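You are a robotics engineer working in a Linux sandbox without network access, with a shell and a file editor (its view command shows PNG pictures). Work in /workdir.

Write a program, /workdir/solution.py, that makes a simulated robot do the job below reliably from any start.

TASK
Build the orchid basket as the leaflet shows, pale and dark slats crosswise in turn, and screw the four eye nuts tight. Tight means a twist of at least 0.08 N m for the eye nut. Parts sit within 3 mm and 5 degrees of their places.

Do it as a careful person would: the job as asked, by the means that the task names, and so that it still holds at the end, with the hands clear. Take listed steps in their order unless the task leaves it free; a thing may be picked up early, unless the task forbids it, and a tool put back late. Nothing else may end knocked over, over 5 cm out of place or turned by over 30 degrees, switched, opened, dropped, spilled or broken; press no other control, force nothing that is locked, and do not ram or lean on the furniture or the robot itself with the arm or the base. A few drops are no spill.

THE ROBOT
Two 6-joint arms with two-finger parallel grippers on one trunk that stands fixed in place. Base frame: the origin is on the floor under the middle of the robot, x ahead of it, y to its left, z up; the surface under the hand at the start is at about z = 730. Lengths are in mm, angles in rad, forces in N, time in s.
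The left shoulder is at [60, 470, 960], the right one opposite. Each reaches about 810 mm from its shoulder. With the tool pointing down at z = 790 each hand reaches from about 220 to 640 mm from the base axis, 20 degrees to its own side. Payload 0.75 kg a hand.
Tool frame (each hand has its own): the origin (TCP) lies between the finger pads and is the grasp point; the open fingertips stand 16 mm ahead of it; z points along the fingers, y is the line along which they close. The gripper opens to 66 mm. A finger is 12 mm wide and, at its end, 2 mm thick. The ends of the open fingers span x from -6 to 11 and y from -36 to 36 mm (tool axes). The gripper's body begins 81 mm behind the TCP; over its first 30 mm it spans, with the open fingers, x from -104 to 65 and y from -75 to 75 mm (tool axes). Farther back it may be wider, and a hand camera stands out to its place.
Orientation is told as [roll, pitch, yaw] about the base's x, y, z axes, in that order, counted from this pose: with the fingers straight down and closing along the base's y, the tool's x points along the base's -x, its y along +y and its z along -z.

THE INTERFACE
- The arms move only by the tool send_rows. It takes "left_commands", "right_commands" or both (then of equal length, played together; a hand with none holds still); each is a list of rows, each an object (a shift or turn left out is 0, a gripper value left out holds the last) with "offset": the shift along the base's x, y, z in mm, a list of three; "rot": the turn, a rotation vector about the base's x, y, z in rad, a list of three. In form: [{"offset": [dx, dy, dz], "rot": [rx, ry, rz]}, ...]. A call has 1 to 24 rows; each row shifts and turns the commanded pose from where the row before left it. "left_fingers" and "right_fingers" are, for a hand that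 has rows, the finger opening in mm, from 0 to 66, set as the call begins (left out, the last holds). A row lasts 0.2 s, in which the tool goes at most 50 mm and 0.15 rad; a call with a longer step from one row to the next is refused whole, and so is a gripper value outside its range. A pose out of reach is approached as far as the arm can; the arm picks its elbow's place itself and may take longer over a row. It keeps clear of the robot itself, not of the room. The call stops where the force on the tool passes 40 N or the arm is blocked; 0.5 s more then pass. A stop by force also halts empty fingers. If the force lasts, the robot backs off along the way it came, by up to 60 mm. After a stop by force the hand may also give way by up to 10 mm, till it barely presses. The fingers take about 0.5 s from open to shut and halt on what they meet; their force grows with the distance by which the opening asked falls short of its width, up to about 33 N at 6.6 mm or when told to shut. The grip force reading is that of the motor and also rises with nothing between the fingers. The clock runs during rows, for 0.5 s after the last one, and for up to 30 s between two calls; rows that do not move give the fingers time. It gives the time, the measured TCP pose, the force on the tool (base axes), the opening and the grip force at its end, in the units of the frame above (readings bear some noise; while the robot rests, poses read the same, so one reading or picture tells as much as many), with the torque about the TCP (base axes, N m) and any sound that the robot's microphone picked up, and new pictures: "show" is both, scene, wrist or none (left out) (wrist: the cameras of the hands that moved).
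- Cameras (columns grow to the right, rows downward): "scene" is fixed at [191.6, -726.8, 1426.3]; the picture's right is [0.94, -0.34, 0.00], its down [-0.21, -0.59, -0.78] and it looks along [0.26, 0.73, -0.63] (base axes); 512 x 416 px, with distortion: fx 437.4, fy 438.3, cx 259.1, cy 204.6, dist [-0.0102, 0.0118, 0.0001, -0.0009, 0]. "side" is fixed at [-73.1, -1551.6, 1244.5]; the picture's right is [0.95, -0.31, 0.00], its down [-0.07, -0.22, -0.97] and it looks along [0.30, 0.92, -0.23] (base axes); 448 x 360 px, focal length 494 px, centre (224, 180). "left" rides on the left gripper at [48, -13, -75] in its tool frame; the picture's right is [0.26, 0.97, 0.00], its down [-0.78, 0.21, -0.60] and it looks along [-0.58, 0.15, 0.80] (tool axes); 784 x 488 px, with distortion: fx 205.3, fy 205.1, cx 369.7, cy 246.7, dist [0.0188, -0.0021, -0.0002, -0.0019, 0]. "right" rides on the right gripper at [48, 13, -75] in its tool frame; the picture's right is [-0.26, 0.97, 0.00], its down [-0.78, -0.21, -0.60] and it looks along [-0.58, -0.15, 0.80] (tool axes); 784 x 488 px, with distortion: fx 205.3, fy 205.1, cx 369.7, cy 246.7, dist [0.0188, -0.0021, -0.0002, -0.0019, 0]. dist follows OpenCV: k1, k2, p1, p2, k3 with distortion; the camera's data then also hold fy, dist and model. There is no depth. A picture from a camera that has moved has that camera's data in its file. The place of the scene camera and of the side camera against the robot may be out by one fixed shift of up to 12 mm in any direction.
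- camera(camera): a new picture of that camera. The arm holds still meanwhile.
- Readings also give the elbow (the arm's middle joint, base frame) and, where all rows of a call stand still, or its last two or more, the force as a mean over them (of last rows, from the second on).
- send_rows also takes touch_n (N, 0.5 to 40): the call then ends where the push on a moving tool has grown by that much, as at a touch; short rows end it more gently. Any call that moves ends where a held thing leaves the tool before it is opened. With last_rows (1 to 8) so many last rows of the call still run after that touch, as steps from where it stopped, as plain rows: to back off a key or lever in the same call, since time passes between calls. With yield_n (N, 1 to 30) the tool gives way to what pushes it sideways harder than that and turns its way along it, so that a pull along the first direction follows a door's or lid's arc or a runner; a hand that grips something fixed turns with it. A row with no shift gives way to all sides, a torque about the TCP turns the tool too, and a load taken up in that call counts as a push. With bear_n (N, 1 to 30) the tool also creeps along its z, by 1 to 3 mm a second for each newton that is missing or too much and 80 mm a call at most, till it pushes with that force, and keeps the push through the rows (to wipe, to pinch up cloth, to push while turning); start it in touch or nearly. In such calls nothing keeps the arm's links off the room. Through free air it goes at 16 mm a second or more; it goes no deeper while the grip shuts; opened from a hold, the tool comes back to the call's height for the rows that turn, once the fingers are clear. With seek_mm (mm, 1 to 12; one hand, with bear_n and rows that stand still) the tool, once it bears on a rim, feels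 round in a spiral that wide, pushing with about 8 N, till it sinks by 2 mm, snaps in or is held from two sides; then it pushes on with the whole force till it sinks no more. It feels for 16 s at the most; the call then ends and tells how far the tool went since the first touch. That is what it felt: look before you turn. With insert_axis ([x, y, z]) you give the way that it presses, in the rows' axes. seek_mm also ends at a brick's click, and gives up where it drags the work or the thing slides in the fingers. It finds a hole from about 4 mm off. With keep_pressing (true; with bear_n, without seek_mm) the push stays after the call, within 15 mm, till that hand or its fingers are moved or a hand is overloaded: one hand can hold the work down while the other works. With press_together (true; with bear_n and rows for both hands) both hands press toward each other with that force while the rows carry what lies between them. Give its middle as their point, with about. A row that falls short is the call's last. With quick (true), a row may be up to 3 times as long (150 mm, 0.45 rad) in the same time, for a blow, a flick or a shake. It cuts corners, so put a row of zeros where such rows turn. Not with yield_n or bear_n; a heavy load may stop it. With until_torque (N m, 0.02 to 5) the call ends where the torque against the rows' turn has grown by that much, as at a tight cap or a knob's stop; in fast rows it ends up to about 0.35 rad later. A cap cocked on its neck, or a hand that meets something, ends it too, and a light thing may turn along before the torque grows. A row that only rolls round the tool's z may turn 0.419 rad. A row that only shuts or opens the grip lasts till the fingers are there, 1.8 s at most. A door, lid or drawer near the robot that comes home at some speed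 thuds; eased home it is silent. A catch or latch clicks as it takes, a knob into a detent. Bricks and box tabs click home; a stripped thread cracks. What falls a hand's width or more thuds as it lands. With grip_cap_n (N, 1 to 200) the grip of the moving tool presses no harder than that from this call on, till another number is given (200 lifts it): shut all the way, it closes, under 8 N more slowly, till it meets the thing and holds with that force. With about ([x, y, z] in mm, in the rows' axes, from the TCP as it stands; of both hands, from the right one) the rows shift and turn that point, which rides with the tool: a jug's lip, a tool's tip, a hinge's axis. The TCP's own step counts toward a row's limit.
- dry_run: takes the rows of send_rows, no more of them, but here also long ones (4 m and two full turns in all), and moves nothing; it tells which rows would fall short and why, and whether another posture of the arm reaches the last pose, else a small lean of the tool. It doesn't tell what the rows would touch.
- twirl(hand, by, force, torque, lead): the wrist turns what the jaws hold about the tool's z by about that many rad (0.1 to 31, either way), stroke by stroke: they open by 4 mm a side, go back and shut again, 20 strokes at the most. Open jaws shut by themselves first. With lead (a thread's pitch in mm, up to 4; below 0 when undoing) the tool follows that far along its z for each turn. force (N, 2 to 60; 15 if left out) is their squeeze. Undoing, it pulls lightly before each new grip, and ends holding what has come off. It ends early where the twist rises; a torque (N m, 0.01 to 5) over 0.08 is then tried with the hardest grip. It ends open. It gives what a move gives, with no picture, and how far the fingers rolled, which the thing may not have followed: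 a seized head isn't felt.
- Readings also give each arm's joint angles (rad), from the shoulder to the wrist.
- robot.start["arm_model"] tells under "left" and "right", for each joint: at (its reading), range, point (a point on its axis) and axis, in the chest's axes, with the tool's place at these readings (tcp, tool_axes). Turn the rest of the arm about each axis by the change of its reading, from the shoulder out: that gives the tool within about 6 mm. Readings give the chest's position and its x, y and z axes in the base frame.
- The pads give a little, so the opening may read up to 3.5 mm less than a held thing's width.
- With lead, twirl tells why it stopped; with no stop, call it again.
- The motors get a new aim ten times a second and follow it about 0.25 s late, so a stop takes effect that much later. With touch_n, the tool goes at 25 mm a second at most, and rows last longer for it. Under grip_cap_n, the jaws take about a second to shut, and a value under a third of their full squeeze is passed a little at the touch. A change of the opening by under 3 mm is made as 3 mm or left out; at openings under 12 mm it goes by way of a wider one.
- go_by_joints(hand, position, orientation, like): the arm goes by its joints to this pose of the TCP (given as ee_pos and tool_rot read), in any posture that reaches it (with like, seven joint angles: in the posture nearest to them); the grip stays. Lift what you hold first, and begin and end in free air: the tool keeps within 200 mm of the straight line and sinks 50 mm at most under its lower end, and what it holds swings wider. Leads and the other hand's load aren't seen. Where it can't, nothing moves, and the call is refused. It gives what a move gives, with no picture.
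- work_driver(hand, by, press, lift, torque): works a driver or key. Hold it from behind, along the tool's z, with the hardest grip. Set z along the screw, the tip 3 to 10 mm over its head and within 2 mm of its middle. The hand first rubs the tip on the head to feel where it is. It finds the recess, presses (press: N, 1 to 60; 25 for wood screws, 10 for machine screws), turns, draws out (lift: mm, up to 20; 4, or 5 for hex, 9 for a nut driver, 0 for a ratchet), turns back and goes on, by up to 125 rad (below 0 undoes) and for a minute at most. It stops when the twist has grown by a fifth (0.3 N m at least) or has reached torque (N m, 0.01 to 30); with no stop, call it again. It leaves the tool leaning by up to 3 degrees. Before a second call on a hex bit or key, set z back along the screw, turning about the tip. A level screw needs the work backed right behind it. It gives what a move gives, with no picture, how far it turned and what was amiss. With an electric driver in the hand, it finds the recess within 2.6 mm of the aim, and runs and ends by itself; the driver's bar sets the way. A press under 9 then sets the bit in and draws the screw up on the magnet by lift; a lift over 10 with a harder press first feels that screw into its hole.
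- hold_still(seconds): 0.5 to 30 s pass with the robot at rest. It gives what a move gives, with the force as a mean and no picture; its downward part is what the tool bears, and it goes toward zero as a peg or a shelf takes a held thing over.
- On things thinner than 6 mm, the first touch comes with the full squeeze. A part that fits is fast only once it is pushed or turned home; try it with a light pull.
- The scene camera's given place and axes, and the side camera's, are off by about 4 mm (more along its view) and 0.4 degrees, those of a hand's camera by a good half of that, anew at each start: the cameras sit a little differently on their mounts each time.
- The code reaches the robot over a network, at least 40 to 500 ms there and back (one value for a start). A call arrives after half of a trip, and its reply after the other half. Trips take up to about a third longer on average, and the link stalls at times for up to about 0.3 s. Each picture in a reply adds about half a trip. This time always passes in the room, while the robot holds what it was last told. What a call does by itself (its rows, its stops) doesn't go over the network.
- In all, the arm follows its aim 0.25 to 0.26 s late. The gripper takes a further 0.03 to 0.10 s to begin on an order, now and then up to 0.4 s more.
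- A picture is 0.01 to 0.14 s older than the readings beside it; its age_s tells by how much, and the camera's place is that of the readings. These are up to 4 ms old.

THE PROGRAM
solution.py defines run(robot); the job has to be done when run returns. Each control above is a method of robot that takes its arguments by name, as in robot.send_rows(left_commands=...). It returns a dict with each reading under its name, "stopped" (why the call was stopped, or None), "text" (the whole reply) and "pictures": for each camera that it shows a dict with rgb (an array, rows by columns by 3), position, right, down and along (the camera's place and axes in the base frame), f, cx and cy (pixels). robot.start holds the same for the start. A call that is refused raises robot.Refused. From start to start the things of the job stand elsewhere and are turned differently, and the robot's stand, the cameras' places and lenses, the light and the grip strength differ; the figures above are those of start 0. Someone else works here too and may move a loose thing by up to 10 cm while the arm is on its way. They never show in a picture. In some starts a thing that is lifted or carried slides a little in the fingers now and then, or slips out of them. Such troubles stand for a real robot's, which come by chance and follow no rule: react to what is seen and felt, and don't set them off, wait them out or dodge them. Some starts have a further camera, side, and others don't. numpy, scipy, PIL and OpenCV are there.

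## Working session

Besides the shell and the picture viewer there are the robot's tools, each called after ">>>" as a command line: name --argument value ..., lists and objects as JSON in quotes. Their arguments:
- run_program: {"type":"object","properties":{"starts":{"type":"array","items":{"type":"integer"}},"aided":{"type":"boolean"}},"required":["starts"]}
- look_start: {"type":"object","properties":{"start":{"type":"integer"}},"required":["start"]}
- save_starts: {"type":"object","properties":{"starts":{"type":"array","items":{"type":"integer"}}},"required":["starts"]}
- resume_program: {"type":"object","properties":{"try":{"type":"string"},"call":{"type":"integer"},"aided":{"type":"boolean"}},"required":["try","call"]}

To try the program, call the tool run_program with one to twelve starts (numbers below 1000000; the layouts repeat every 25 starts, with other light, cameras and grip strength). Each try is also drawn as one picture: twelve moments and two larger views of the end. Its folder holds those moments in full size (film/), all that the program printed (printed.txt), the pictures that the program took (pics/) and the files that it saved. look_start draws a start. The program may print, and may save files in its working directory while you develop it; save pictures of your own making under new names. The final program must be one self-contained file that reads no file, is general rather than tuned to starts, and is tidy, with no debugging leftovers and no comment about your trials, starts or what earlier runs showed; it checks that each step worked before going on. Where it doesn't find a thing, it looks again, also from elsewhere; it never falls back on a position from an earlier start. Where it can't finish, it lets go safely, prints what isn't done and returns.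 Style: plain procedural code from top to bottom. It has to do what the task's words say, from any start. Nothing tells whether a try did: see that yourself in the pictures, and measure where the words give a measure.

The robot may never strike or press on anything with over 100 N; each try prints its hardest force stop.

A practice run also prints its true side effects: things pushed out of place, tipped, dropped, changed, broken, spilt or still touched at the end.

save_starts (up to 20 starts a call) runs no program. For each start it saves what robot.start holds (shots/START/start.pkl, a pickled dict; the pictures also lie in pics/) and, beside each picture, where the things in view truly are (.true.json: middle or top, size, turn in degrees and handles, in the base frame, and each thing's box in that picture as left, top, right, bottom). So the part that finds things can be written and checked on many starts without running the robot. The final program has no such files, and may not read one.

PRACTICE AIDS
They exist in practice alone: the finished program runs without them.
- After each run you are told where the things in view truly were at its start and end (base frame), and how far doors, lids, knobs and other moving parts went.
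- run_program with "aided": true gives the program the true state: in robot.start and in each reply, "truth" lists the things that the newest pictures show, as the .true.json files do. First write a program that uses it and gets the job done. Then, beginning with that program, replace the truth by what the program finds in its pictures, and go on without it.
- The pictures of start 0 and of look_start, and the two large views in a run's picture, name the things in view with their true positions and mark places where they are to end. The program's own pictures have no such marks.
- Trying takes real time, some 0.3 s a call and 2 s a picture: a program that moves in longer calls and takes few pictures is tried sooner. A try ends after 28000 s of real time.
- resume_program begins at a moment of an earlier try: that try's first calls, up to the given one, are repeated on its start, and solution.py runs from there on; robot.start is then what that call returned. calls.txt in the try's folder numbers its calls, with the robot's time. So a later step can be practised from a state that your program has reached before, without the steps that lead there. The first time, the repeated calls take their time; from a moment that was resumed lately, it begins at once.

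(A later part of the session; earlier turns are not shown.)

>>> run_program --starts '[52,53,54,55,56,57,58,59,60,61,62,63]'

```text
start 52: the program ran to its end; ended at 3220 s after 1622 calls; force stops 0; side effects: none; picture: runs/029_start52/film.png
truly, at the start (base frame, mm): basket base middle [490.0, 30.0, 798.0], turned -90.0 degrees; pale slat middle [520.0, 175.0, 746.0], turned 0.0 degrees; pale slat middle [520.0, -203.0, 746.0], turned 0.0 degrees; pale slat middle [520.0, 351.0, 746.0], turned 0.0 degrees; pale slat middle [357.0, 30.0, 746.0], turned -90.0 degrees; dark slat middle [520.0, -115.0, 746.0], turned 0.0 degrees; dark slat middle [520.0, 307.0, 746.0], turned 0.0 degrees; pale slat middle [520.0, -159.0, 746.0], turned 0.0 degrees; pale slat middle [520.0, 395.0, 746.0], turned 0.0 degrees; dark slat middle [313.0, 30.0, 746.0], turned -90.0 degrees; dark slat middle [520.0, 263.0, 746.0], turned 0.0 degrees; pale slat middle [520.0, -291.0, 746.0], turned 0.0 degrees; pale slat middle [520.0, 439.0, 746.0], turned 0.0 degrees; dark slat middle [520.0, 219.0, 746.0], turned 0.0 degrees; dark slat middle [520.0, -379.0, 746.0], turned 0.0 degrees; pale slat middle [520.0, -247.0, 746.0], turned 0.0 degrees
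truly, at the end (base frame, mm): basket base middle [358.0, 360.0, 798.0], turned -97.0 degrees; pale slat middle [354.0, 336.0, 760.0], turned -7.0 degrees; pale slat middle [367.0, 431.0, 816.0], turned -7.0 degrees; pale slat middle [366.0, 431.0, 760.0], turned -7.0 degrees; pale slat middle [360.0, 383.0, 760.0], turned -7.0 degrees; dark slat middle [287.0, 368.0, 830.0], turned -97.0 degrees; dark slat middle [429.0, 351.0, 802.0], turned -97.0 degrees; pale slat middle [349.0, 288.0, 788.0], turned -7.0 degrees; pale slat middle [349.0, 288.0, 760.0], turned -7.0 degrees; dark slat middle [286.0, 368.0, 774.0], turned -97.0 degrees; dark slat middle [286.0, 368.0, 802.0], turned 83.0 degrees; pale slat middle [367.0, 431.0, 844.0], turned -7.0 degrees; pale slat middle [366.0, 431.0, 788.0], turned -7.0 degrees; dark slat middle [429.0, 351.0, 774.0], turned -97.0 degrees; dark slat middle [429.0, 351.0, 830.0], turned -97.0 degrees; pale slat middle [348.0, 289.0, 816.0], turned -7.0 degrees
Not done 16 {3: np.float64(47.75200000000001), 1: np.float64(48.348), 2: np.float64(46.99600000000002), 0: np.float64(44.487)} [3, 1, 2]

start 53: the program ran to its end; ended at 2472 s after 1448 calls; force stops 0; side effects: none; picture: runs/029_start53/film.png
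truly, at the start (base frame, mm): basket base middle [498.0, 35.0, 798.0], turned -40.0 degrees; pale slat middle [520.0, 175.0, 746.0], turned 0.0 degrees; pale slat middle [405.0, -202.0, 746.0], turned 89.0 degrees; pale slat middle [520.0, 351.0, 746.0], turned 0.0 degrees; pale slat middle [357.0, 30.0, 746.0], turned -90.0 degrees; dark slat middle [323.0, -196.0, 746.0], turned -97.0 degrees; dark slat middle [520.0, 307.0, 746.0], turned 0.0 degrees; pale slat middle [520.0, -159.0, 746.0], turned 0.0 degrees; pale slat middle [401.0, 359.0, 746.0], turned -88.0 degrees; dark slat middle [313.0, 30.0, 746.0], turned -90.0 degrees; dark slat middle [520.0, 263.0, 746.0], turned 0.0 degrees; pale slat middle [520.0, -291.0, 746.0], turned 0.0 degrees; pale slat middle [520.0, 439.0, 746.0], turned 0.0 degrees; dark slat middle [520.0, 219.0, 746.0], turned 0.0 degrees; dark slat middle [520.0, -379.0, 746.0], turned 0.0 degrees; pale slat middle [520.0, -247.0, 746.0], turned 0.0 degrees
truly, at the end (base frame, mm): basket base middle [348.0, 319.0, 798.0], turned -5.0 degrees; pale slat middle [371.0, 317.0, 760.0], turned -95.0 degrees; pale slat middle [276.0, 324.0, 816.0], turned 85.0 degrees; pale slat middle [276.0, 324.0, 760.0], turned -95.0 degrees; pale slat middle [323.0, 320.0, 760.0], turned -95.0 degrees; dark slat middle [342.0, 247.0, 830.0], turned -5.0 degrees; dark slat middle [354.0, 391.0, 802.0], turned -5.0 degrees; pale slat middle [420.0, 313.0, 788.0], turned -95.0 degrees; pale slat middle [420.0, 312.0, 760.0], turned -95.0 degrees; dark slat middle [341.0, 246.0, 774.0], turned -5.0 degrees; dark slat middle [341.0, 247.0, 802.0], turned -5.0 degrees; pale slat middle [277.0, 325.0, 844.0], turned -95.0 degrees; pale slat middle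 [276.0, 325.0, 788.0], turned -95.0 degrees; dark slat middle [353.0, 390.0, 774.0], turned 175.0 degrees; dark slat middle [354.0, 391.0, 830.0], turned -5.0 degrees; pale slat middle [420.0, 312.0, 816.0], turned -95.0 degrees
Done 16 {2: np.float64(47.156000000000006), 3: np.float64(47.46900000000001), 0: np.float64(47.012), 1: np.float64(47.298000000000016)} [2, 3, 0, 1]

start 54: the program ran to its end; ended at 2777 s after 1466 calls; force stops 0; side effects: none; picture: runs/029_start54/film.png
truly, at the start (base frame, mm): basket base middle [390.0, 30.0, 798.0], turned -90.0 degrees; pale slat middle [247.0, 182.0, 746.0], turned 6.0 degrees; pale slat middle [383.0, -196.0, 746.0], turned 2.0 degrees; pale slat middle [420.0, 351.0, 746.0], turned 0.0 degrees; pale slat middle [257.0, 30.0, 746.0], turned -90.0 degrees; dark slat middle [420.0, -115.0, 746.0], turned 0.0 degrees; dark slat middle [478.0, 310.0, 746.0], turned -173.0 degrees; pale slat middle [420.0, -159.0, 746.0], turned 0.0 degrees; pale slat middle [420.0, 395.0, 746.0], turned 0.0 degrees; dark slat middle [220.0, -90.0, 746.0], turned 91.0 degrees; dark slat middle [420.0, 263.0, 746.0], turned 0.0 degrees; pale slat middle [420.0, -291.0, 746.0], turned 0.0 degrees; pale slat middle [420.0, 439.0, 746.0], turned 0.0 degrees; dark slat middle [420.0, 219.0, 746.0], turned 0.0 degrees; dark slat middle [420.0, -379.0, 746.0], turned 0.0 degrees; pale slat middle [420.0, -247.0, 746.0], turned 0.0 degrees
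truly, at the end (base frame, mm): basket base middle [284.0, 216.0, 798.0], turned -96.0 degrees; pale slat middle [291.0, 287.0, 760.0], turned 174.0 degrees; pale slat middle [277.0, 144.0, 788.0], turned -6.0 degrees; pale slat middle [286.0, 239.0, 760.0], turned 175.0 degrees; pale slat middle [292.0, 287.0, 844.0], turned -5.0 degrees; dark slat middle [213.0, 223.0, 830.0], turned -96.0 degrees; dark slat middle [213.0, 223.0, 802.0], turned 84.0 degrees; pale slat middle [291.0, 287.0, 788.0], turned -6.0 degrees; pale slat middle [281.0, 192.0, 760.0], turned -6.0 degrees; dark slat middle [356.0, 209.0, 802.0], turned 84.0 degrees; dark slat middle [356.0, 209.0, 774.0], turned -96.0 degrees; pale slat middle [276.0, 144.0, 816.0], turned -6.0 degrees; pale slat middle [277.0, 144.0, 760.0], turned -5.0 degrees; dark slat middle [212.0, 223.0, 774.0], turned -96.0 degrees; dark slat middle [357.0, 208.0, 830.0], turned -96.0 degrees; pale slat middle [292.0, 288.0, 816.0], turned -6.0 degrees
Done 16 {3: np.float64(45.497000000000014), 2: np.float64(47.458000000000006), 1: np.float64(47.59800000000001), 0: np.float64(47.612000000000016)} [3, 2, 1, 0]

start 55: the program ran to its end; ended at 2677 s after 1566 calls; force stops 0; side effects: none; picture: runs/029_start55/film.png
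truly, at the start (base frame, mm): basket base middle [540.0, 30.0, 798.0], turned -90.0 degrees; pale slat middle [570.0, 175.0, 746.0], turned 0.0 degrees; pale slat middle [585.0, -200.0, 746.0], turned -175.0 degrees; pale slat middle [570.0, 351.0, 746.0], turned 0.0 degrees; pale slat middle [377.0, 104.0, 746.0], turned 80.0 degrees; dark slat middle [570.0, -115.0, 746.0], turned 0.0 degrees; dark slat middle [570.0, 307.0, 746.0], turned 0.0 degrees; pale slat middle [570.0, -159.0, 746.0], turned 0.0 degrees; pale slat middle [570.0, 395.0, 746.0], turned 0.0 degrees; dark slat middle [350.0, -204.0, 746.0], turned -67.0 degrees; dark slat middle [570.0, 263.0, 746.0], turned 0.0 degrees; pale slat middle [570.0, -291.0, 746.0], turned 0.0 degrees; pale slat middle [417.0, 408.0, 746.0], turned -100.0 degrees; dark slat middle [570.0, 219.0, 746.0], turned 0.0 degrees; dark slat middle [570.0, -379.0, 746.0], turned 0.0 degrees; pale slat middle [570.0, -247.0, 746.0], turned 0.0 degrees
truly, at the end (base frame, mm): basket base middle [376.0, 338.0, 798.0], turned -108.0 degrees; pale slat middle [368.0, 315.0, 760.0], turned -18.0 degrees; pale slat middle [398.0, 406.0, 816.0], turned 162.0 degrees; pale slat middle [398.0, 406.0, 760.0], turned -18.0 degrees; pale slat middle [383.0, 360.0, 760.0], turned 162.0 degrees; dark slat middle [444.0, 316.0, 802.0], turned -108.0 degrees; dark slat middle [307.0, 361.0, 802.0], turned -108.0 degrees; pale slat middle [354.0, 270.0, 788.0], turned -18.0 degrees; pale slat middle [354.0, 269.0, 760.0], turned -18.0 degrees; dark slat middle [308.0, 360.0, 830.0], turned -108.0 degrees; dark slat middle [444.0, 316.0, 774.0], turned 72.0 degrees; pale slat middle [398.0, 406.0, 844.0], turned -18.0 degrees;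 pale slat middle [398.0, 406.0, 788.0], turned 162.0 degrees; dark slat middle [308.0, 361.0, 774.0], turned -108.0 degrees; dark slat middle [444.0, 316.0, 830.0], turned -108.0 degrees; pale slat middle [354.0, 270.0, 816.0], turned -18.0 degrees
Done 16 {3: np.float64(47.75700000000002), 1: np.float64(47.906000000000006), 2: np.float64(47.157), 0: np.float64(48.044999999999995)} [3, 1, 2, 0]

start 56: the program ran to its end; ended at 2860 s after 1565 calls; force stops 0; side effects: none; picture: runs/029_start56/film.png
truly, at the start (base frame, mm): basket base middle [440.0, 80.0, 798.0], turned -90.0 degrees; pale slat middle [504.0, 217.0, 746.0], turned -14.0 degrees; pale slat middle [470.0, -153.0, 746.0], turned 0.0 degrees; pale slat middle [470.0, 401.0, 746.0], turned 0.0 degrees; pale slat middle [307.0, 80.0, 746.0], turned -90.0 degrees; dark slat middle [470.0, -65.0, 746.0], turned 0.0 degrees; dark slat middle [470.0, 357.0, 746.0], turned 0.0 degrees; pale slat middle [470.0, -109.0, 746.0], turned 0.0 degrees; pale slat middle [470.0, 445.0, 746.0], turned 0.0 degrees; dark slat middle [263.0, 80.0, 746.0], turned -90.0 degrees; dark slat middle [452.0, 314.0, 746.0], turned -173.0 degrees; pale slat middle [470.0, -241.0, 746.0], turned 0.0 degrees; pale slat middle [470.0, 489.0, 746.0], turned 0.0 degrees; dark slat middle [470.0, 269.0, 746.0], turned 0.0 degrees; dark slat middle [470.0, -329.0, 746.0], turned 0.0 degrees; pale slat middle [470.0, -197.0, 746.0], turned 0.0 degrees
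truly, at the end (base frame, mm): basket base middle [313.0, 261.0, 798.0], turned -97.0 degrees; pale slat middle [304.0, 189.0, 760.0], turned -7.0 degrees; pale slat middle [322.0, 332.0, 816.0], turned -7.0 degrees; pale slat middle [310.0, 237.0, 760.0], turned -7.0 degrees; pale slat middle [316.0, 284.0, 760.0], turned -7.0 degrees; dark slat middle [242.0, 269.0, 830.0], turned -97.0 degrees; dark slat middle [385.0, 253.0, 802.0], turned -97.0 degrees; pale slat middle [305.0, 189.0, 788.0], turned -7.0 degrees; pale slat middle [321.0, 332.0, 760.0], turned -7.0 degrees; dark slat middle [241.0, 269.0, 774.0], turned -97.0 degrees; dark slat middle [242.0, 269.0, 802.0], turned 83.0 degrees; pale slat middle [305.0, 189.0, 816.0], turned -7.0 degrees; pale slat middle [321.0, 332.0, 788.0], turned -7.0 degrees; dark slat middle [384.0, 252.0, 774.0], turned -97.0 degrees; dark slat middle [385.0, 253.0, 830.0], turned -97.0 degrees; pale slat middle [305.0, 189.0, 844.0], turned -7.0 degrees
Done 16 {3: np.float64(47.44100000000002), 1: np.float64(47.457000000000015), 2: np.float64(46.69400000000001), 0: np.float64(47.01100000000001)} [3, 1, 2, 0]

start 57: the program ran to its end; ended at 2701 s after 1433 calls; force stops 0; side effects: none; picture: runs/029_start57/film.png
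truly, at the start (base frame, mm): basket base middle [490.0, 80.0, 798.0], turned -90.0 degrees; pale slat middle [520.0, 225.0, 746.0], turned 0.0 degrees; pale slat middle [520.0, -153.0, 746.0], turned 0.0 degrees; pale slat middle [520.0, 401.0, 746.0], turned 0.0 degrees; pale slat middle [357.0, 80.0, 746.0], turned -90.0 degrees; dark slat middle [520.0, -65.0, 746.0], turned 0.0 degrees; dark slat middle [520.0, 357.0, 746.0], turned 0.0 degrees; pale slat middle [318.0, -114.0, 746.0], turned 90.0 degrees; pale slat middle [520.0, 445.0, 746.0], turned 0.0 degrees; dark slat middle [313.0, 80.0, 746.0], turned -90.0 degrees; dark slat middle [520.0, 313.0, 746.0], turned 0.0 degrees; pale slat middle [520.0, -241.0, 746.0], turned 0.0 degrees; pale slat middle [520.0, 489.0, 746.0], turned 0.0 degrees; dark slat middle [520.0, 269.0, 746.0], turned 0.0 degrees; dark slat middle [359.0, -323.0, 746.0], turned 1.0 degrees; pale slat middle [561.0, -205.0, 746.0], turned 1.0 degrees
truly, at the end (base frame, mm): basket base middle [356.0, 270.0, 798.0], turned -101.0 degrees; pale slat middle [342.0, 199.0, 760.0], turned -10.0 degrees; pale slat middle [369.0, 341.0, 816.0], turned -10.0 degrees; pale slat middle [351.0, 247.0, 760.0], turned -11.0 degrees; pale slat middle [360.0, 294.0, 760.0], turned -11.0 degrees; dark slat middle [285.0, 283.0, 830.0], turned -101.0 degrees; dark slat middle [426.0, 257.0, 802.0], turned -101.0 degrees; pale slat middle [342.0, 199.0, 788.0], turned 170.0 degrees; pale slat middle [369.0, 341.0, 760.0], turned -11.0 degrees; dark slat middle [285.0, 283.0, 774.0], turned -101.0 degrees; dark slat middle [285.0, 283.0, 802.0], turned -101.0 degrees; pale slat middle [369.0, 341.0, 844.0], turned -10.0 degrees; pale slat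 middle [369.0, 341.0, 788.0], turned -11.0 degrees; dark slat middle [427.0, 257.0, 774.0], turned -100.0 degrees; dark slat middle [427.0, 257.0, 830.0], turned -100.0 degrees; pale slat middle [342.0, 199.0, 816.0], turned -11.0 degrees
Done 16 {3: np.float64(47.021000000000015), 1: np.float64(47.91000000000001), 2: np.float64(46.857000000000006), 0: np.float64(47.90900000000001)} [3, 1, 2, 0]

start 58: the program ran to its end; ended at 2908 s after 1339 calls; force stops 0; side effects: none; picture: runs/029_start58/film.png
truly, at the start (base frame, mm): basket base middle [490.0, 30.0, 798.0], turned -90.0 degrees; pale slat middle [543.0, 157.0, 746.0], turned -172.0 degrees; pale slat middle [520.0, -203.0, 746.0], turned 0.0 degrees; pale slat middle [520.0, 351.0, 746.0], turned 0.0 degrees; pale slat middle [360.0, -28.0, 746.0], turned -84.0 degrees; dark slat middle [520.0, -115.0, 746.0], turned 0.0 degrees; dark slat middle [520.0, 307.0, 746.0], turned 0.0 degrees; pale slat middle [520.0, -159.0, 746.0], turned 0.0 degrees; pale slat middle [520.0, 395.0, 746.0], turned 0.0 degrees; dark slat middle [313.0, 30.0, 746.0], turned -90.0 degrees; dark slat middle [520.0, 263.0, 746.0], turned 0.0 degrees; pale slat middle [520.0, -291.0, 746.0], turned 0.0 degrees; pale slat middle [520.0, 439.0, 746.0], turned 0.0 degrees; dark slat middle [520.0, 219.0, 746.0], turned 0.0 degrees; dark slat middle [520.0, -379.0, 746.0], turned 0.0 degrees; pale slat middle [520.0, -247.0, 746.0], turned 0.0 degrees
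truly, at the end (base frame, mm): basket base middle [369.0, 364.0, 798.0], turned -92.0 degrees; pale slat middle [368.0, 341.0, 760.0], turned 179.0 degrees; pale slat middle [371.0, 436.0, 816.0], turned -1.0 degrees; pale slat middle [370.0, 436.0, 760.0], turned -2.0 degrees; pale slat middle [369.0, 389.0, 760.0], turned -2.0 degrees; dark slat middle [441.0, 363.0, 830.0], turned -91.0 degrees; dark slat middle [441.0, 363.0, 802.0], turned -92.0 degrees; pale slat middle [366.0, 293.0, 788.0], turned -1.0 degrees; pale slat middle [367.0, 292.0, 760.0], turned -1.0 degrees; dark slat middle [297.0, 367.0, 774.0], turned -92.0 degrees; dark slat middle [297.0, 367.0, 802.0], turned 88.0 degrees; pale slat middle [372.0, 436.0, 844.0], turned -1.0 degrees; pale slat middle [370.0, 436.0, 788.0], turned -1.0 degrees; dark slat middle [441.0, 362.0, 774.0], turned -91.0 degrees; dark slat middle [297.0, 366.0, 830.0], turned -92.0 degrees; pale slat middle [367.0, 293.0, 816.0], turned -1.0 degrees
Not done 16 {3: np.float64(47.921000000000035), 1: np.float64(44.495999999999995)} [3]

start 59: the program ran to its end; ended at 2753 s after 1465 calls; force stops 0; side effects: none; picture: runs/029_start59/film.png
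truly, at the start (base frame, mm): basket base middle [440.0, 30.0, 798.0], turned -90.0 degrees; pale slat middle [470.0, 175.0, 746.0], turned 0.0 degrees; pale slat middle [427.0, -206.0, 746.0], turned -8.0 degrees; pale slat middle [484.0, 358.0, 746.0], turned 4.0 degrees; pale slat middle [318.0, -23.0, 746.0], turned 101.0 degrees; dark slat middle [470.0, -115.0, 746.0], turned 0.0 degrees; dark slat middle [470.0, 307.0, 746.0], turned 0.0 degrees; pale slat middle [470.0, -159.0, 746.0], turned 0.0 degrees; pale slat middle [470.0, 395.0, 746.0], turned 0.0 degrees; dark slat middle [263.0, 30.0, 746.0], turned -90.0 degrees; dark slat middle [470.0, 263.0, 746.0], turned 0.0 degrees; pale slat middle [470.0, -291.0, 746.0], turned 0.0 degrees; pale slat middle [442.0, 439.0, 746.0], turned -173.0 degrees; dark slat middle [470.0, 219.0, 746.0], turned 0.0 degrees; dark slat middle [470.0, -379.0, 746.0], turned 0.0 degrees; pale slat middle [470.0, -247.0, 746.0], turned 0.0 degrees
truly, at the end (base frame, mm): basket base middle [313.0, 241.0, 798.0], turned -119.0 degrees; pale slat middle [278.0, 179.0, 760.0], turned -29.0 degrees; pale slat middle [348.0, 305.0, 816.0], turned -29.0 degrees; pale slat middle [301.0, 221.0, 760.0], turned -29.0 degrees; pale slat middle [324.0, 263.0, 760.0], turned 151.0 degrees; dark slat middle [250.0, 277.0, 830.0], turned -119.0 degrees; dark slat middle [376.0, 207.0, 802.0], turned -119.0 degrees; pale slat middle [278.0, 179.0, 788.0], turned -29.0 degrees; pale slat middle [347.0, 304.0, 760.0], turned -29.0 degrees; dark slat middle [250.0, 277.0, 774.0], turned -119.0 degrees; dark slat middle [250.0, 277.0, 802.0], turned -119.0 degrees; pale slat middle [347.0, 304.0, 844.0], turned -29.0 degrees; pale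 slat middle [347.0, 305.0, 788.0], turned 151.0 degrees; dark slat middle [376.0, 207.0, 774.0], turned 61.0 degrees; dark slat middle [376.0, 207.0, 830.0], turned -119.0 degrees; pale slat middle [278.0, 179.0, 816.0], turned -29.0 degrees
Done 16 {3: np.float64(48.202999999999996), 1: np.float64(47.607), 2: np.float64(46.994), 0: np.float64(47.75900000000003)} [3, 1, 2, 0]

start 60: the program ran to its end; ended at 2254 s after 1429 calls; force stops 0; side effects: none; picture: runs/029_start60/film.png
truly, at the start (base frame, mm): basket base middle [481.0, 35.0, 798.0], turned -89.0 degrees; pale slat middle [520.0, 175.0, 746.0], turned 0.0 degrees; pale slat middle [520.0, -203.0, 746.0], turned 0.0 degrees; pale slat middle [520.0, 351.0, 746.0], turned 0.0 degrees; pale slat middle [357.0, 30.0, 746.0], turned -90.0 degrees; dark slat middle [520.0, -115.0, 746.0], turned 0.0 degrees; dark slat middle [520.0, 307.0, 746.0], turned 0.0 degrees; pale slat middle [535.0, -158.0, 746.0], turned 171.0 degrees; pale slat middle [520.0, 395.0, 746.0], turned 0.0 degrees; dark slat middle [313.0, 30.0, 746.0], turned -90.0 degrees; dark slat middle [428.0, 265.0, 746.0], turned -177.0 degrees; pale slat middle [520.0, -291.0, 746.0], turned 0.0 degrees; pale slat middle [520.0, 439.0, 746.0], turned 0.0 degrees; dark slat middle [520.0, 219.0, 746.0], turned 0.0 degrees; dark slat middle [455.0, -378.0, 746.0], turned -6.0 degrees; pale slat middle [520.0, -247.0, 746.0], turned 0.0 degrees
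truly, at the end (base frame, mm): basket base middle [333.0, 318.0, 798.0], turned -114.0 degrees; pale slat middle [323.0, 296.0, 760.0], turned -24.0 degrees; pale slat middle [362.0, 384.0, 816.0], turned -23.0 degrees; pale slat middle [361.0, 384.0, 760.0], turned -24.0 degrees; pale slat middle [342.0, 340.0, 760.0], turned -24.0 degrees; dark slat middle [267.0, 347.0, 830.0], turned -113.0 degrees; dark slat middle [399.0, 290.0, 802.0], turned -114.0 degrees; pale slat middle [304.0, 253.0, 788.0], turned 156.0 degrees; pale slat middle [304.0, 252.0, 760.0], turned -24.0 degrees; dark slat middle [267.0, 348.0, 774.0], turned -113.0 degrees; dark slat middle [267.0, 347.0, 802.0], turned 67.0 degrees; pale slat middle [363.0, 384.0, 844.0], turned -23.0 degrees; pale slat middle [362.0, 384.0, 788.0], turned -24.0 degrees; dark slat middle [399.0, 289.0, 774.0], turned -114.0 degrees; dark slat middle [399.0, 289.0, 830.0], turned -114.0 degrees; pale slat middle [305.0, 253.0, 816.0], turned -24.0 degrees
Done 16 {3: np.float64(48.37199999999999), 1: np.float64(48.08100000000002), 2: np.float64(46.88899999999999), 0: np.float64(47.75699999999999)} [3, 1, 2, 0]

start 61: the program ran to its end; ended at 982 s after 267 calls; force stops 0; side effects: none; picture: runs/029_start61/film.png
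truly, at the start (base frame, mm): basket base middle [490.0, 80.0, 798.0], turned -90.0 degrees; pale slat middle [520.0, 225.0, 746.0], turned 0.0 degrees; pale slat middle [520.0, -153.0, 746.0], turned 0.0 degrees; pale slat middle [520.0, 401.0, 746.0], turned 0.0 degrees; pale slat middle [361.0, 36.0, 746.0], turned -86.0 degrees; dark slat middle [520.0, -65.0, 746.0], turned 0.0 degrees; dark slat middle [520.0, 357.0, 746.0], turned 0.0 degrees; pale slat middle [520.0, -109.0, 746.0], turned 0.0 degrees; pale slat middle [520.0, 445.0, 746.0], turned 0.0 degrees; dark slat middle [297.0, 141.0, 746.0], turned 104.0 degrees; dark slat middle [520.0, 313.0, 746.0], turned 0.0 degrees; pale slat middle [520.0, -241.0, 746.0], turned 0.0 degrees; pale slat middle [520.0, 489.0, 746.0], turned 0.0 degrees; dark slat middle [544.0, 266.0, 746.0], turned -3.0 degrees; dark slat middle [520.0, -329.0, 746.0], turned 0.0 degrees; pale slat middle [496.0, -203.0, 746.0], turned -1.0 degrees
truly, at the end (base frame, mm): basket base middle [490.0, 80.0, 798.0], turned -90.0 degrees; pale slat middle [520.0, 225.0, 746.0], turned 0.0 degrees; pale slat middle [520.0, -153.0, 746.0], turned 0.0 degrees; pale slat middle [568.0, 400.0, 746.0], turned 0.0 degrees; pale slat middle [361.0, 36.0, 746.0], turned -86.0 degrees; dark slat middle [520.0, -65.0, 746.0], turned 0.0 degrees; dark slat middle [545.0, 374.0, 746.0], turned 0.0 degrees; pale slat middle [520.0, -109.0, 746.0], turned 0.0 degrees; pale slat middle [569.0, 445.0, 746.0], turned 0.0 degrees; dark slat middle [297.0, 141.0, 746.0], turned 104.0 degrees; dark slat middle [520.0, 313.0, 746.0], turned 0.0 degrees; pale slat middle [520.0, -241.0, 746.0], turned 0.0 degrees; pale slat middle [570.0, 488.0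, 746.0], turned -1.0 degrees; dark slat middle [544.0, 266.0, 746.0], turned -3.0 degrees; dark slat middle [520.0, -329.0, 746.0], turned 0.0 degrees; pale slat middle [496.0, -203.0, 746.0], turned -1.0 degrees
Not done 0 {} []

start 62: the program ran to its end; ended at 2095 s after 1033 calls; force stops 2, the hardest at 66 N; side effects: none; picture: runs/029_start62/film.png
truly, at the start (base frame, mm): basket base middle [490.0, 130.0, 798.0], turned -90.0 degrees; pale slat middle [458.0, 265.0, 746.0], turned -8.0 degrees; pale slat middle [389.0, -248.0, 746.0], turned 93.0 degrees; pale slat middle [520.0, 451.0, 746.0], turned 0.0 degrees; pale slat middle [357.0, 130.0, 746.0], turned -90.0 degrees; dark slat middle [520.0, -15.0, 746.0], turned 0.0 degrees; dark slat middle [520.0, 407.0, 746.0], turned 0.0 degrees; pale slat middle [520.0, -59.0, 746.0], turned 0.0 degrees; pale slat middle [520.0, 495.0, 746.0], turned 0.0 degrees; dark slat middle [313.0, 130.0, 746.0], turned -90.0 degrees; dark slat middle [520.0, 363.0, 746.0], turned 0.0 degrees; pale slat middle [520.0, -191.0, 746.0], turned 0.0 degrees; pale slat middle [520.0, 539.0, 746.0], turned 0.0 degrees; dark slat middle [520.0, 319.0, 746.0], turned 0.0 degrees; dark slat middle [520.0, -279.0, 746.0], turned 0.0 degrees; pale slat middle [520.0, -147.0, 746.0], turned 0.0 degrees
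truly, at the end (base frame, mm): basket base middle [325.0, 336.0, 798.0], turned -111.0 degrees; pale slat middle [300.0, 268.0, 760.0], turned -21.0 degrees; pale slat middle [300.0, 268.0, 844.0], turned 160.0 degrees; pale slat middle [317.0, 313.0, 760.0], turned -21.0 degrees; pale slat middle [334.0, 358.0, 760.0], turned -21.0 degrees; dark slat middle [258.0, 361.0, 830.0], turned -111.0 degrees; dark slat middle [393.0, 310.0, 802.0], turned -111.0 degrees; pale slat middle [300.0, 268.0, 788.0], turned -21.0 degrees; pale slat middle [351.0, 403.0, 760.0], turned -21.0 degrees; dark slat middle [258.0, 361.0, 774.0], turned -111.0 degrees; dark slat middle [258.0, 361.0, 802.0], turned -111.0 degrees; pale slat middle [300.0, 268.0, 816.0], turned -21.0 degrees; pale slat middle [351.0, 403.0, 788.0], turned -21.0 degrees; dark slat middle [393.0, 310.0, 774.0], turned -111.0 degrees; dark slat middle [392.0, 310.0, 830.0], turned -111.0 degrees; pale slat middle [351.0, 403.0, 816.0], turned 159.0 degrees
Not done 16 {} []

start 63: the program ran to its end; ended at 3147 s after 1667 calls; force stops 0; side effects: none; picture: runs/029_start63/film.png
truly, at the start (base frame, mm): basket base middle [490.0, 30.0, 798.0], turned -90.0 degrees; pale slat middle [462.0, 169.0, 746.0], turned 10.0 degrees; pale slat middle [520.0, -203.0, 746.0], turned 0.0 degrees; pale slat middle [520.0, 351.0, 746.0], turned 0.0 degrees; pale slat middle [376.0, 31.0, 746.0], turned 90.0 degrees; dark slat middle [520.0, -115.0, 746.0], turned 0.0 degrees; dark slat middle [520.0, 307.0, 746.0], turned 0.0 degrees; pale slat middle [520.0, -159.0, 746.0], turned 0.0 degrees; pale slat middle [520.0, 395.0, 746.0], turned 0.0 degrees; dark slat middle [313.0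, 30.0, 746.0], turned -90.0 degrees; dark slat middle [520.0, 263.0, 746.0], turned 0.0 degrees; pale slat middle [520.0, -291.0, 746.0], turned 0.0 degrees; pale slat middle [520.0, 439.0, 746.0], turned 0.0 degrees; dark slat middle [520.0, 219.0, 746.0], turned 0.0 degrees; dark slat middle [520.0, -379.0, 746.0], turned 0.0 degrees; pale slat middle [520.0, -247.0, 746.0], turned 0.0 degrees
truly, at the end (base frame, mm): basket base middle [360.0, 209.0, 798.0], turned -100.0 degrees; pale slat middle [372.0, 280.0, 760.0], turned -10.0 degrees; pale slat middle [372.0, 280.0, 816.0], turned -9.0 degrees; pale slat middle [364.0, 233.0, 760.0], turned -10.0 degrees; pale slat middle [372.0, 280.0, 788.0], turned 171.0 degrees; dark slat middle [290.0, 221.0, 830.0], turned -100.0 degrees; dark slat middle [431.0, 197.0, 802.0], turned -99.0 degrees; pale slat middle [348.0, 138.0, 788.0], turned -9.0 degrees; pale slat middle [356.0, 186.0, 760.0], turned -10.0 degrees; dark slat middle [289.0, 222.0, 774.0], turned -100.0 degrees; dark slat middle [289.0, 221.0, 802.0], turned -99.0 degrees; pale slat middle [349.0, 138.0, 844.0], turned 171.0 degrees; pale slat middle [348.0, 138.0, 760.0], turned -10.0 degrees; dark slat middle [431.0, 197.0, 774.0], turned -100.0 degrees; dark slat middle [431.0, 197.0, 830.0], turned -100.0 degrees; pale slat middle [348.0, 138.0, 816.0], turned -9.0 degrees
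Done 16 {3: np.float64(47.60400000000001), 1: np.float64(47.74799999999999), 2: np.float64(46.840999999999994), 0: np.float64(47.15799999999999)} [3, 1, 2, 0]
```

```bash
cd /workdir; for s in 52 53 54 55 56 57 58 59 60 61 62 63; do f=runs/029_start$s/log.txt; echo "== $s: $(grep -c '== slat' $f) slats, $(grep -c 'MISS [0-9]' $f) slat miss, $(grep -c '== start nut' $f) nut starts, $(grep -c 'MISS nut' $f) nut miss, $(grep -c 'held thing left' $f) slips; $(grep TROUBLE $f | cut -c9- | tr '\n' ';' | cut -c1-700)"; done
```

```text
== 52: 16 slats, 0 slat miss, 4 nut starts, 0 nut miss, 0 slips; the hand is held off its place 1419;a nut is not on its rod 1445;a nut is not on its rod 1472;a nut is not on its rod 1499;a nut is not on its rod 1526;a nut is not on its rod 1553;a nut is not on its rod 1580;a nut is not on its rod 1607;
== 53: 16 slats, 0 slat miss, 4 nut starts, 0 nut miss, 0 slips; a part is not where it was 544;
== 54: 17 slats, 0 slat miss, 4 nut starts, 0 nut miss, 1 slips; a move was stopped 593;
== 55: 16 slats, 0 slat miss, 5 nut starts, 0 nut miss, 0 slips; there is no clear way 873;a nut has slid in the fingers 953;
== 56: 17 slats, 0 slat miss, 4 nut starts, 0 nut miss, 4 slips; a move was stopped 34;a move was stopped 487;a part is not where it was 717;a move was stopped 1344;
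== 57: 16 slats, 0 slat miss, 4 nut starts, 0 nut miss, 1 slips; a move was stopped 313;a part is not where it was 473;
== 58: 16 slats, 0 slat miss, 2 nut starts, 0 nut miss, 0 slips; a part is not where it was 463;a part is not where it was 491;a part is not where it was 557;a part is not where it was 585;a part is not where it was 613;a part is not where it was 641;a part is not where it was 669;the hand is held off its place 1168;a part is not where it was 1194;there is no clear way 1217;there is no clear way 1240;there is no clear way 1263;there is no clear way 1286;there is no clear way 1309;a part is not where it was 1333;
== 59: 16 slats, 0 slat miss, 4 nut starts, 0 nut miss, 0 slips; a part is not where it was 202;a part is not where it was 482;
== 60: 16 slats, 0 slat miss, 4 nut starts, 0 nut miss, 0 slips; 
== 61: 0 slats, 0 slat miss, 0 nut starts, 0 nut miss, 0 slips; a part is not where it was 53;a part is not where it was 93;a part is not where it was 121;a part is not where it was 149;a part is not where it was 177;a part is not where it was 205;a part is not where it was 233;a part is not where it was 261;
== 62: 16 slats, 2 slat miss, 2 nut starts, 0 nut miss, 0 slips; a part has slipped out 667;the hand is held off its place 675;the hand is held off its place 682;the hand is held off its place 859;there is no clear way 885;a move was stopped 909;a move was stopped 933;a part is not where it was 958;there is no clear way 981;a part is not where it was 1006;there is no clear way 1030;
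== 63: 17 slats, 0 slat miss, 4 nut starts, 0 nut miss, 3 slips; a part is not where it was 70;a move was stopped 506;a move was stopped 668;a part is not where it was 769;a move was stopped 1032;
```

```bash
cd /workdir; ls; ls runs | tail -20; wc -l src/*
```

```text
dev
pics
plotlay.py
runs
shots
show_truth.py
solution.py
src
start0
states
021_start44
022_start44
023_start44
024_start44
025_start41
026_start41
027_start47
028_start45
029_start52
029_start53
029_start54
029_start55
029_start56
029_start57
029_start58
029_start59
029_start60
029_start61
029_start62
029_start63
   30 src/p0_debug.py
  119 src/p1_core.py
  142 src/p1b_move.py
  151 src/p2_cal.py
  468 src/p3_see.py
  323 src/p4_plan.py
  432 src/p5_act.py
  155 src/p6_job.py
 1820 total
```

```bash
cd /workdir; cat src/p1_core.py src/p1b_move.py
```

```text
"""Builds the orchid basket and screws its four eye nuts tight.

Both hand cameras survey the mat, and its texture serves to calibrate the arms.
The base is set where the left hand reaches all of it; the right hand passes the
far parts over. Lengths are in mm, angles in rad, poses are 4 x 4 matrices.
"""
from itertools import islice, product
from types import SimpleNamespace

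import cv2
import numpy as np
from scipy.optimize import least_squares
from scipy.spatial import cKDTree
from scipy.spatial.transform import Rotation

HANDS = ('left', 'right')
SHOULDER = {'left': np.array([60., 470, 960]), 'right': np.array([60., -470, 960])}
JOINT_SIGN = {'left': np.array([-1, 1, 1, -1, 1, -1]), 'right': np.ones(6)}
UPPER_ARM, FOREARM, HAND, ELBOW_BEND = 305.94, 300., 200., 0.1974
DOWN = np.diag([-1., 1, -1, 1])
MAT_Z = 739.

W = SimpleNamespace()


class Trouble(Exception):
    """A step did not work."""


# ---------------------------------------------------------------- geometry

def rot(x=0., y=0., z=0.):
    T = np.eye(4)
    T[:3, :3] = cv2.Rodrigues(np.array([x, y, z], float))[0]
    return T


def shift(x=0., y=0., z=0.):
    T = np.eye(4)
    T[:3, 3] = x, y, z
    return T


def lying(x, y, z, yaw):
    return shift(x, y, z) @ rot(z=yaw)


def inv(T):
    out = np.eye(4)
    out[:3, :3] = T[:3, :3].T
    out[:3, 3] = -T[:3, :3].T @ T[:3, 3]
    return out


def apply(T, points):
    return np.asarray(points, float) @ T[:3, :3].T + T[:3, 3]


def turn_of(T):
    return Rotation.from_matrix(T[:3, :3]).as_rotvec()


def yaw_of(T):
    return np.arctan2(T[1, 0], T[0, 0])


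def wrap(angle, period=2 * np.pi):
    return (angle + period / 2) % period - period / 2


def norm(v):
    return np.linalg.norm(v, axis=-1)


# ---------------------------------------------------------------- arm model

def forward(hand, q):
    return (shift(*SHOULDER[hand]) @ rot(z=q[0]) @ rot(y=q[1] + ELBOW_BEND) @ shift(z=UPPER_ARM)
            @ rot(y=q[2] - ELBOW_BEND) @ shift(z=FOREARM) @ rot(z=q[3]) @ rot(y=q[4]) @ rot(z=q[5])
            @ shift(z=HAND))


def inverse(hand, T):
    wrist = T[:3, 3] - HAND * T[:3, 2] - SHOULDER[hand]
    d = min(norm(wrist), UPPER_ARM + FOREARM - 0.1)
    heading = np.arctan2(wrist[1], wrist[0])
    lift = (np.arctan2(np.hypot(wrist[0], wrist[1]), wrist[2]) - ELBOW_BEND
            - np.arccos((UPPER_ARM ** 2 + d * d - FOREARM ** 2) / (2 * UPPER_ARM * d)))
    elbow = ELBOW_BEND + np.arccos((d * d - UPPER_ARM ** 2 - FOREARM ** 2) / (2 * UPPER_ARM * FOREARM))
    rest = rot(y=-lift - elbow) @ rot(z=-heading) @ T
    roll = wrap(np.arctan2(rest[1, 2], rest[0, 2]), np.pi)
    rest = rot(z=-roll) @ rest
    return np.array([heading, lift, elbow, roll, np.arctan2(rest[0, 2], rest[2, 2]),
                     np.arctan2(rest[1, 0], rest[1, 1])])


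def read_pose(hand):
    T = shift(*W.reply[hand + '_ee_pos'])
    T[:3, :3] = Rotation.from_euler('xyz', W.reply[hand + '_tool_rot']).as_matrix() @ DOWN[:3, :3]
    return T


def read_joints(hand):
    return np.delete(W.reply[hand + '_joint angles'], 2) * JOINT_SIGN[hand]


def correction(hand, q, errors):
    """Takes a pose as read to the true one; errors are six joint offsets and a shift."""
    return shift(*errors[6:9]) @ forward(hand, q + errors[:6]) @ inv(forward(hand, q))


def tool(hand):
    return correction(hand, read_joints(hand), W.errors[hand]) @ read_pose(hand)


def joints_for(hand, T):
    """The joint readings at which the tool truly stands at T."""
    errors = W.errors[hand]
    return inverse(hand, shift(*-errors[6:9]) @ T) - errors[:6]


# ---------------------------------------------------------------- moving

STRETCH = 587.
FRICTION = np.array([0.003, 0.021, 0.006, 0.003, 0.005, 0.003])
RUN_UP = np.array([0.01, -0.057, -0.02, -0.012, 0.026, 0.02])


def hand_pose(x, y, z, yaw=0., lean=0.):
    """Fingers down, the camera's side facing away from yaw; a lean swings the fingertips toward yaw."""
    return lying(x, y, z, yaw) @ rot(y=-lean) @ DOWN


def reachable(hand, T, spare=0.):
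    wrist = T[:3, 3] - HAND * T[:3, 2] - SHOULDER[hand]
    if norm(wrist) > STRETCH - 2 * spare or norm(wrist[:2]) < 170 + 2 * spare:
        return False
    q, spare = joints_for(hand, T), 0.01 * spare
    return q[1] < 1.2 - spare and abs(q[3]) < 1.35 - spare and 0.3 + spare < q[4] < 2.1 - spare and abs(q[5]) < 2.97 - spare


def send(hand, path, fingers=None, **options):
    """Plays commanded poses, one a row; tells whether all were played."""
    if fingers is not None:
        options[hand + '_fingers'] = float(fingers)
    show = options.pop('show', None)
    for first in range(0, len(path), 24):
        rows = []
        for T in path[first:first + 24]:
            last, W.command[hand] = W.command[hand], T
            rows.append({'offset': (T[:3, 3] - last[:3, 3]).tolist(), 'rot': turn_of(T @ inv(last)).tolist()})
        if show and first + 24 >= len(path):
            options['show'] = show
        W.reply = W.robot.send_rows(**{hand + '_commands': rows}, **options)
        W.calls += 1  #D
        if W.reply['stopped']:
            print('STOP', W.calls, W.reply['stopped'])  #D
            W.command[hand] = read_pose(hand)
            return False
        if W.reply.get('sound') or W.reply.get('sounds'): print('SOUND', W.reply.get('sound'), W.reply.get('sounds'))  #D
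    return True


def between(hand, start, end, speed):
    """Poses along the straight line, eased at both ends, with the wrist rolling within its range."""
    rolls = [inverse(hand, T)[5] for T in (start, end)]
    a, b = (T @ rot(z=-roll) for T, roll in zip((start, end), rolls))
    swing, way = turn_of(b @ inv(a)), end[:3, 3] - start[:3, 3]
    count = int(max(norm(way) / speed, (norm(swing) + abs(rolls[1] - rolls[0])) / 0.12) * 1.2) + 1
    pace = np.minimum(np.minimum(np.arange(count) + 0.6, np.arange(count)[::-1] + 0.6) / min(2.5, 0.15 * count + 0.5), 1)
    path = []
    for share in np.cumsum(pace) / pace.sum():
        T = rot(*swing * share) @ a @ rot(z=rolls[0] + (rolls[1] - rolls[0]) * share)
        T[:3, 3] = start[:3, 3] + way * share
        path.append(T)
    return path


def sag(q):
    """How far gravity pulls the joints off their command."""
    forearm = np.sin(q[1] + q[2])
    return np.array([0, 0.024 * np.sin(q[1] + ELBOW_BEND) + 0.011 * forearm, 0.008 * forearm, 0, 0, 0])


def go(hand, *poses, speed=40, rest=1, **options):
    """Moves the tool through these true poses, with the joints' friction allowed for."""
    path, now = [], read_joints(hand)
    for T in poses:
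        q = joints_for(hand, T)
        W.lag[hand] = np.clip(W.lag[hand] + q - now, -FRICTION, FRICTION)
        path += between(hand, path[-1] if path else W.command[hand], forward(hand, q - sag(q) + W.lag[hand]), speed)
        now = q
    if not send(hand, path + path[-1:] * rest, **options):
        raise Trouble('a move was stopped')
    print('  go', hand, T[:3, 3], q, tool(hand)[:3, 3] - T[:3, 3])  #D


def hop(hand, q):
    """A short move by the joints to these commanded angles, which repeats far better than rows do."""
    T = forward(hand, q)
    angles = Rotation.from_matrix(T[:3, :3] @ DOWN[:3, :3]).as_euler('xyz')
    try:
        W.reply = W.robot.go_by_joints(hand=hand, position=T[:3, 3].tolist(), orientation=angles.tolist(),
                                       like=np.insert(q * JOINT_SIGN[hand], 2, 0).tolist())
    except W.robot.Refused:
        print('hop refused')  #D
        return send(hand, between(hand, W.command[hand], T, 10) + [T])
    W.calls += 1  #D
    if W.reply['stopped']: print('STOP hop', W.calls, W.reply['stopped'])  #D
    W.command[hand] = read_pose(hand) if W.reply['stopped'] else T
    return not W.reply['stopped']


def stay(hand):
    """Makes the commanded pose known again after a stop."""
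    hop(hand, read_joints(hand) - sag(read_joints(hand)))
    W.lag[hand] = np.zeros(6)


def step_to(hand, T, detour=0):
    """A short move on from where the tool has settled."""
    q = joints_for(hand, T)
    W.lag[hand] = -FRICTION * np.sign(RUN_UP)
    if not hop(hand, q - sag(q) + W.lag[hand] + W.trim[hand] + detour):
        raise Trouble('a move was stopped')


def settle(hand, T, tolerance, points=((0, 0, 0),)):
    """Brings these points of the tool over their places at T, always by the same run-up from above."""
    for attempt in range(7):
        step_to(hand, T, RUN_UP)
        step_to(hand, T)
        gap = apply(tool(hand), points) - apply(T, points)
        error = inverse(hand, read_pose(hand)) - joints_for(hand, T)
        print('  settle', gap.ravel(), error * 1000)  #D
        if np.abs(gap).max() > (9 if attempt else 16):
            raise Trouble('the hand is held off its place')
        if norm(gap[:, :2]).max() < tolerance * (1 + 0.2 * attempt) and np.abs(gap[:, 2]).max() < 1 + tolerance:
            break
        W.trim[hand] = np.clip(W.trim[hand] - error * (0.6 if attempt else 0.9), -0.03, 0.03)


def set_fingers(hand, width):
    for _ in range(2):
        if send(hand, [W.command[hand]] * 2, fingers=width):
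            return
        stay(hand)
    raise Trouble('the fingers are held up')


def look(hand, *poses, **options):
    """Goes through the poses, comes to rest and takes a picture."""
    if poses:
        go(hand, *poses, rest=4, show='wrist', **options)
    if not poses or hand not in (W.reply.get('pictures') or {}):
        W.reply = {**W.reply, **W.robot.camera(camera=hand)}
        W.calls += 1  #D
    if W.held and W.held.hand == hand:
        W.held.thing.pose = tool(hand) @ W.held.grip
    keep(hand)  #D
    return make_view(hand, W.reply['pictures'][hand], read_joints(hand))
```

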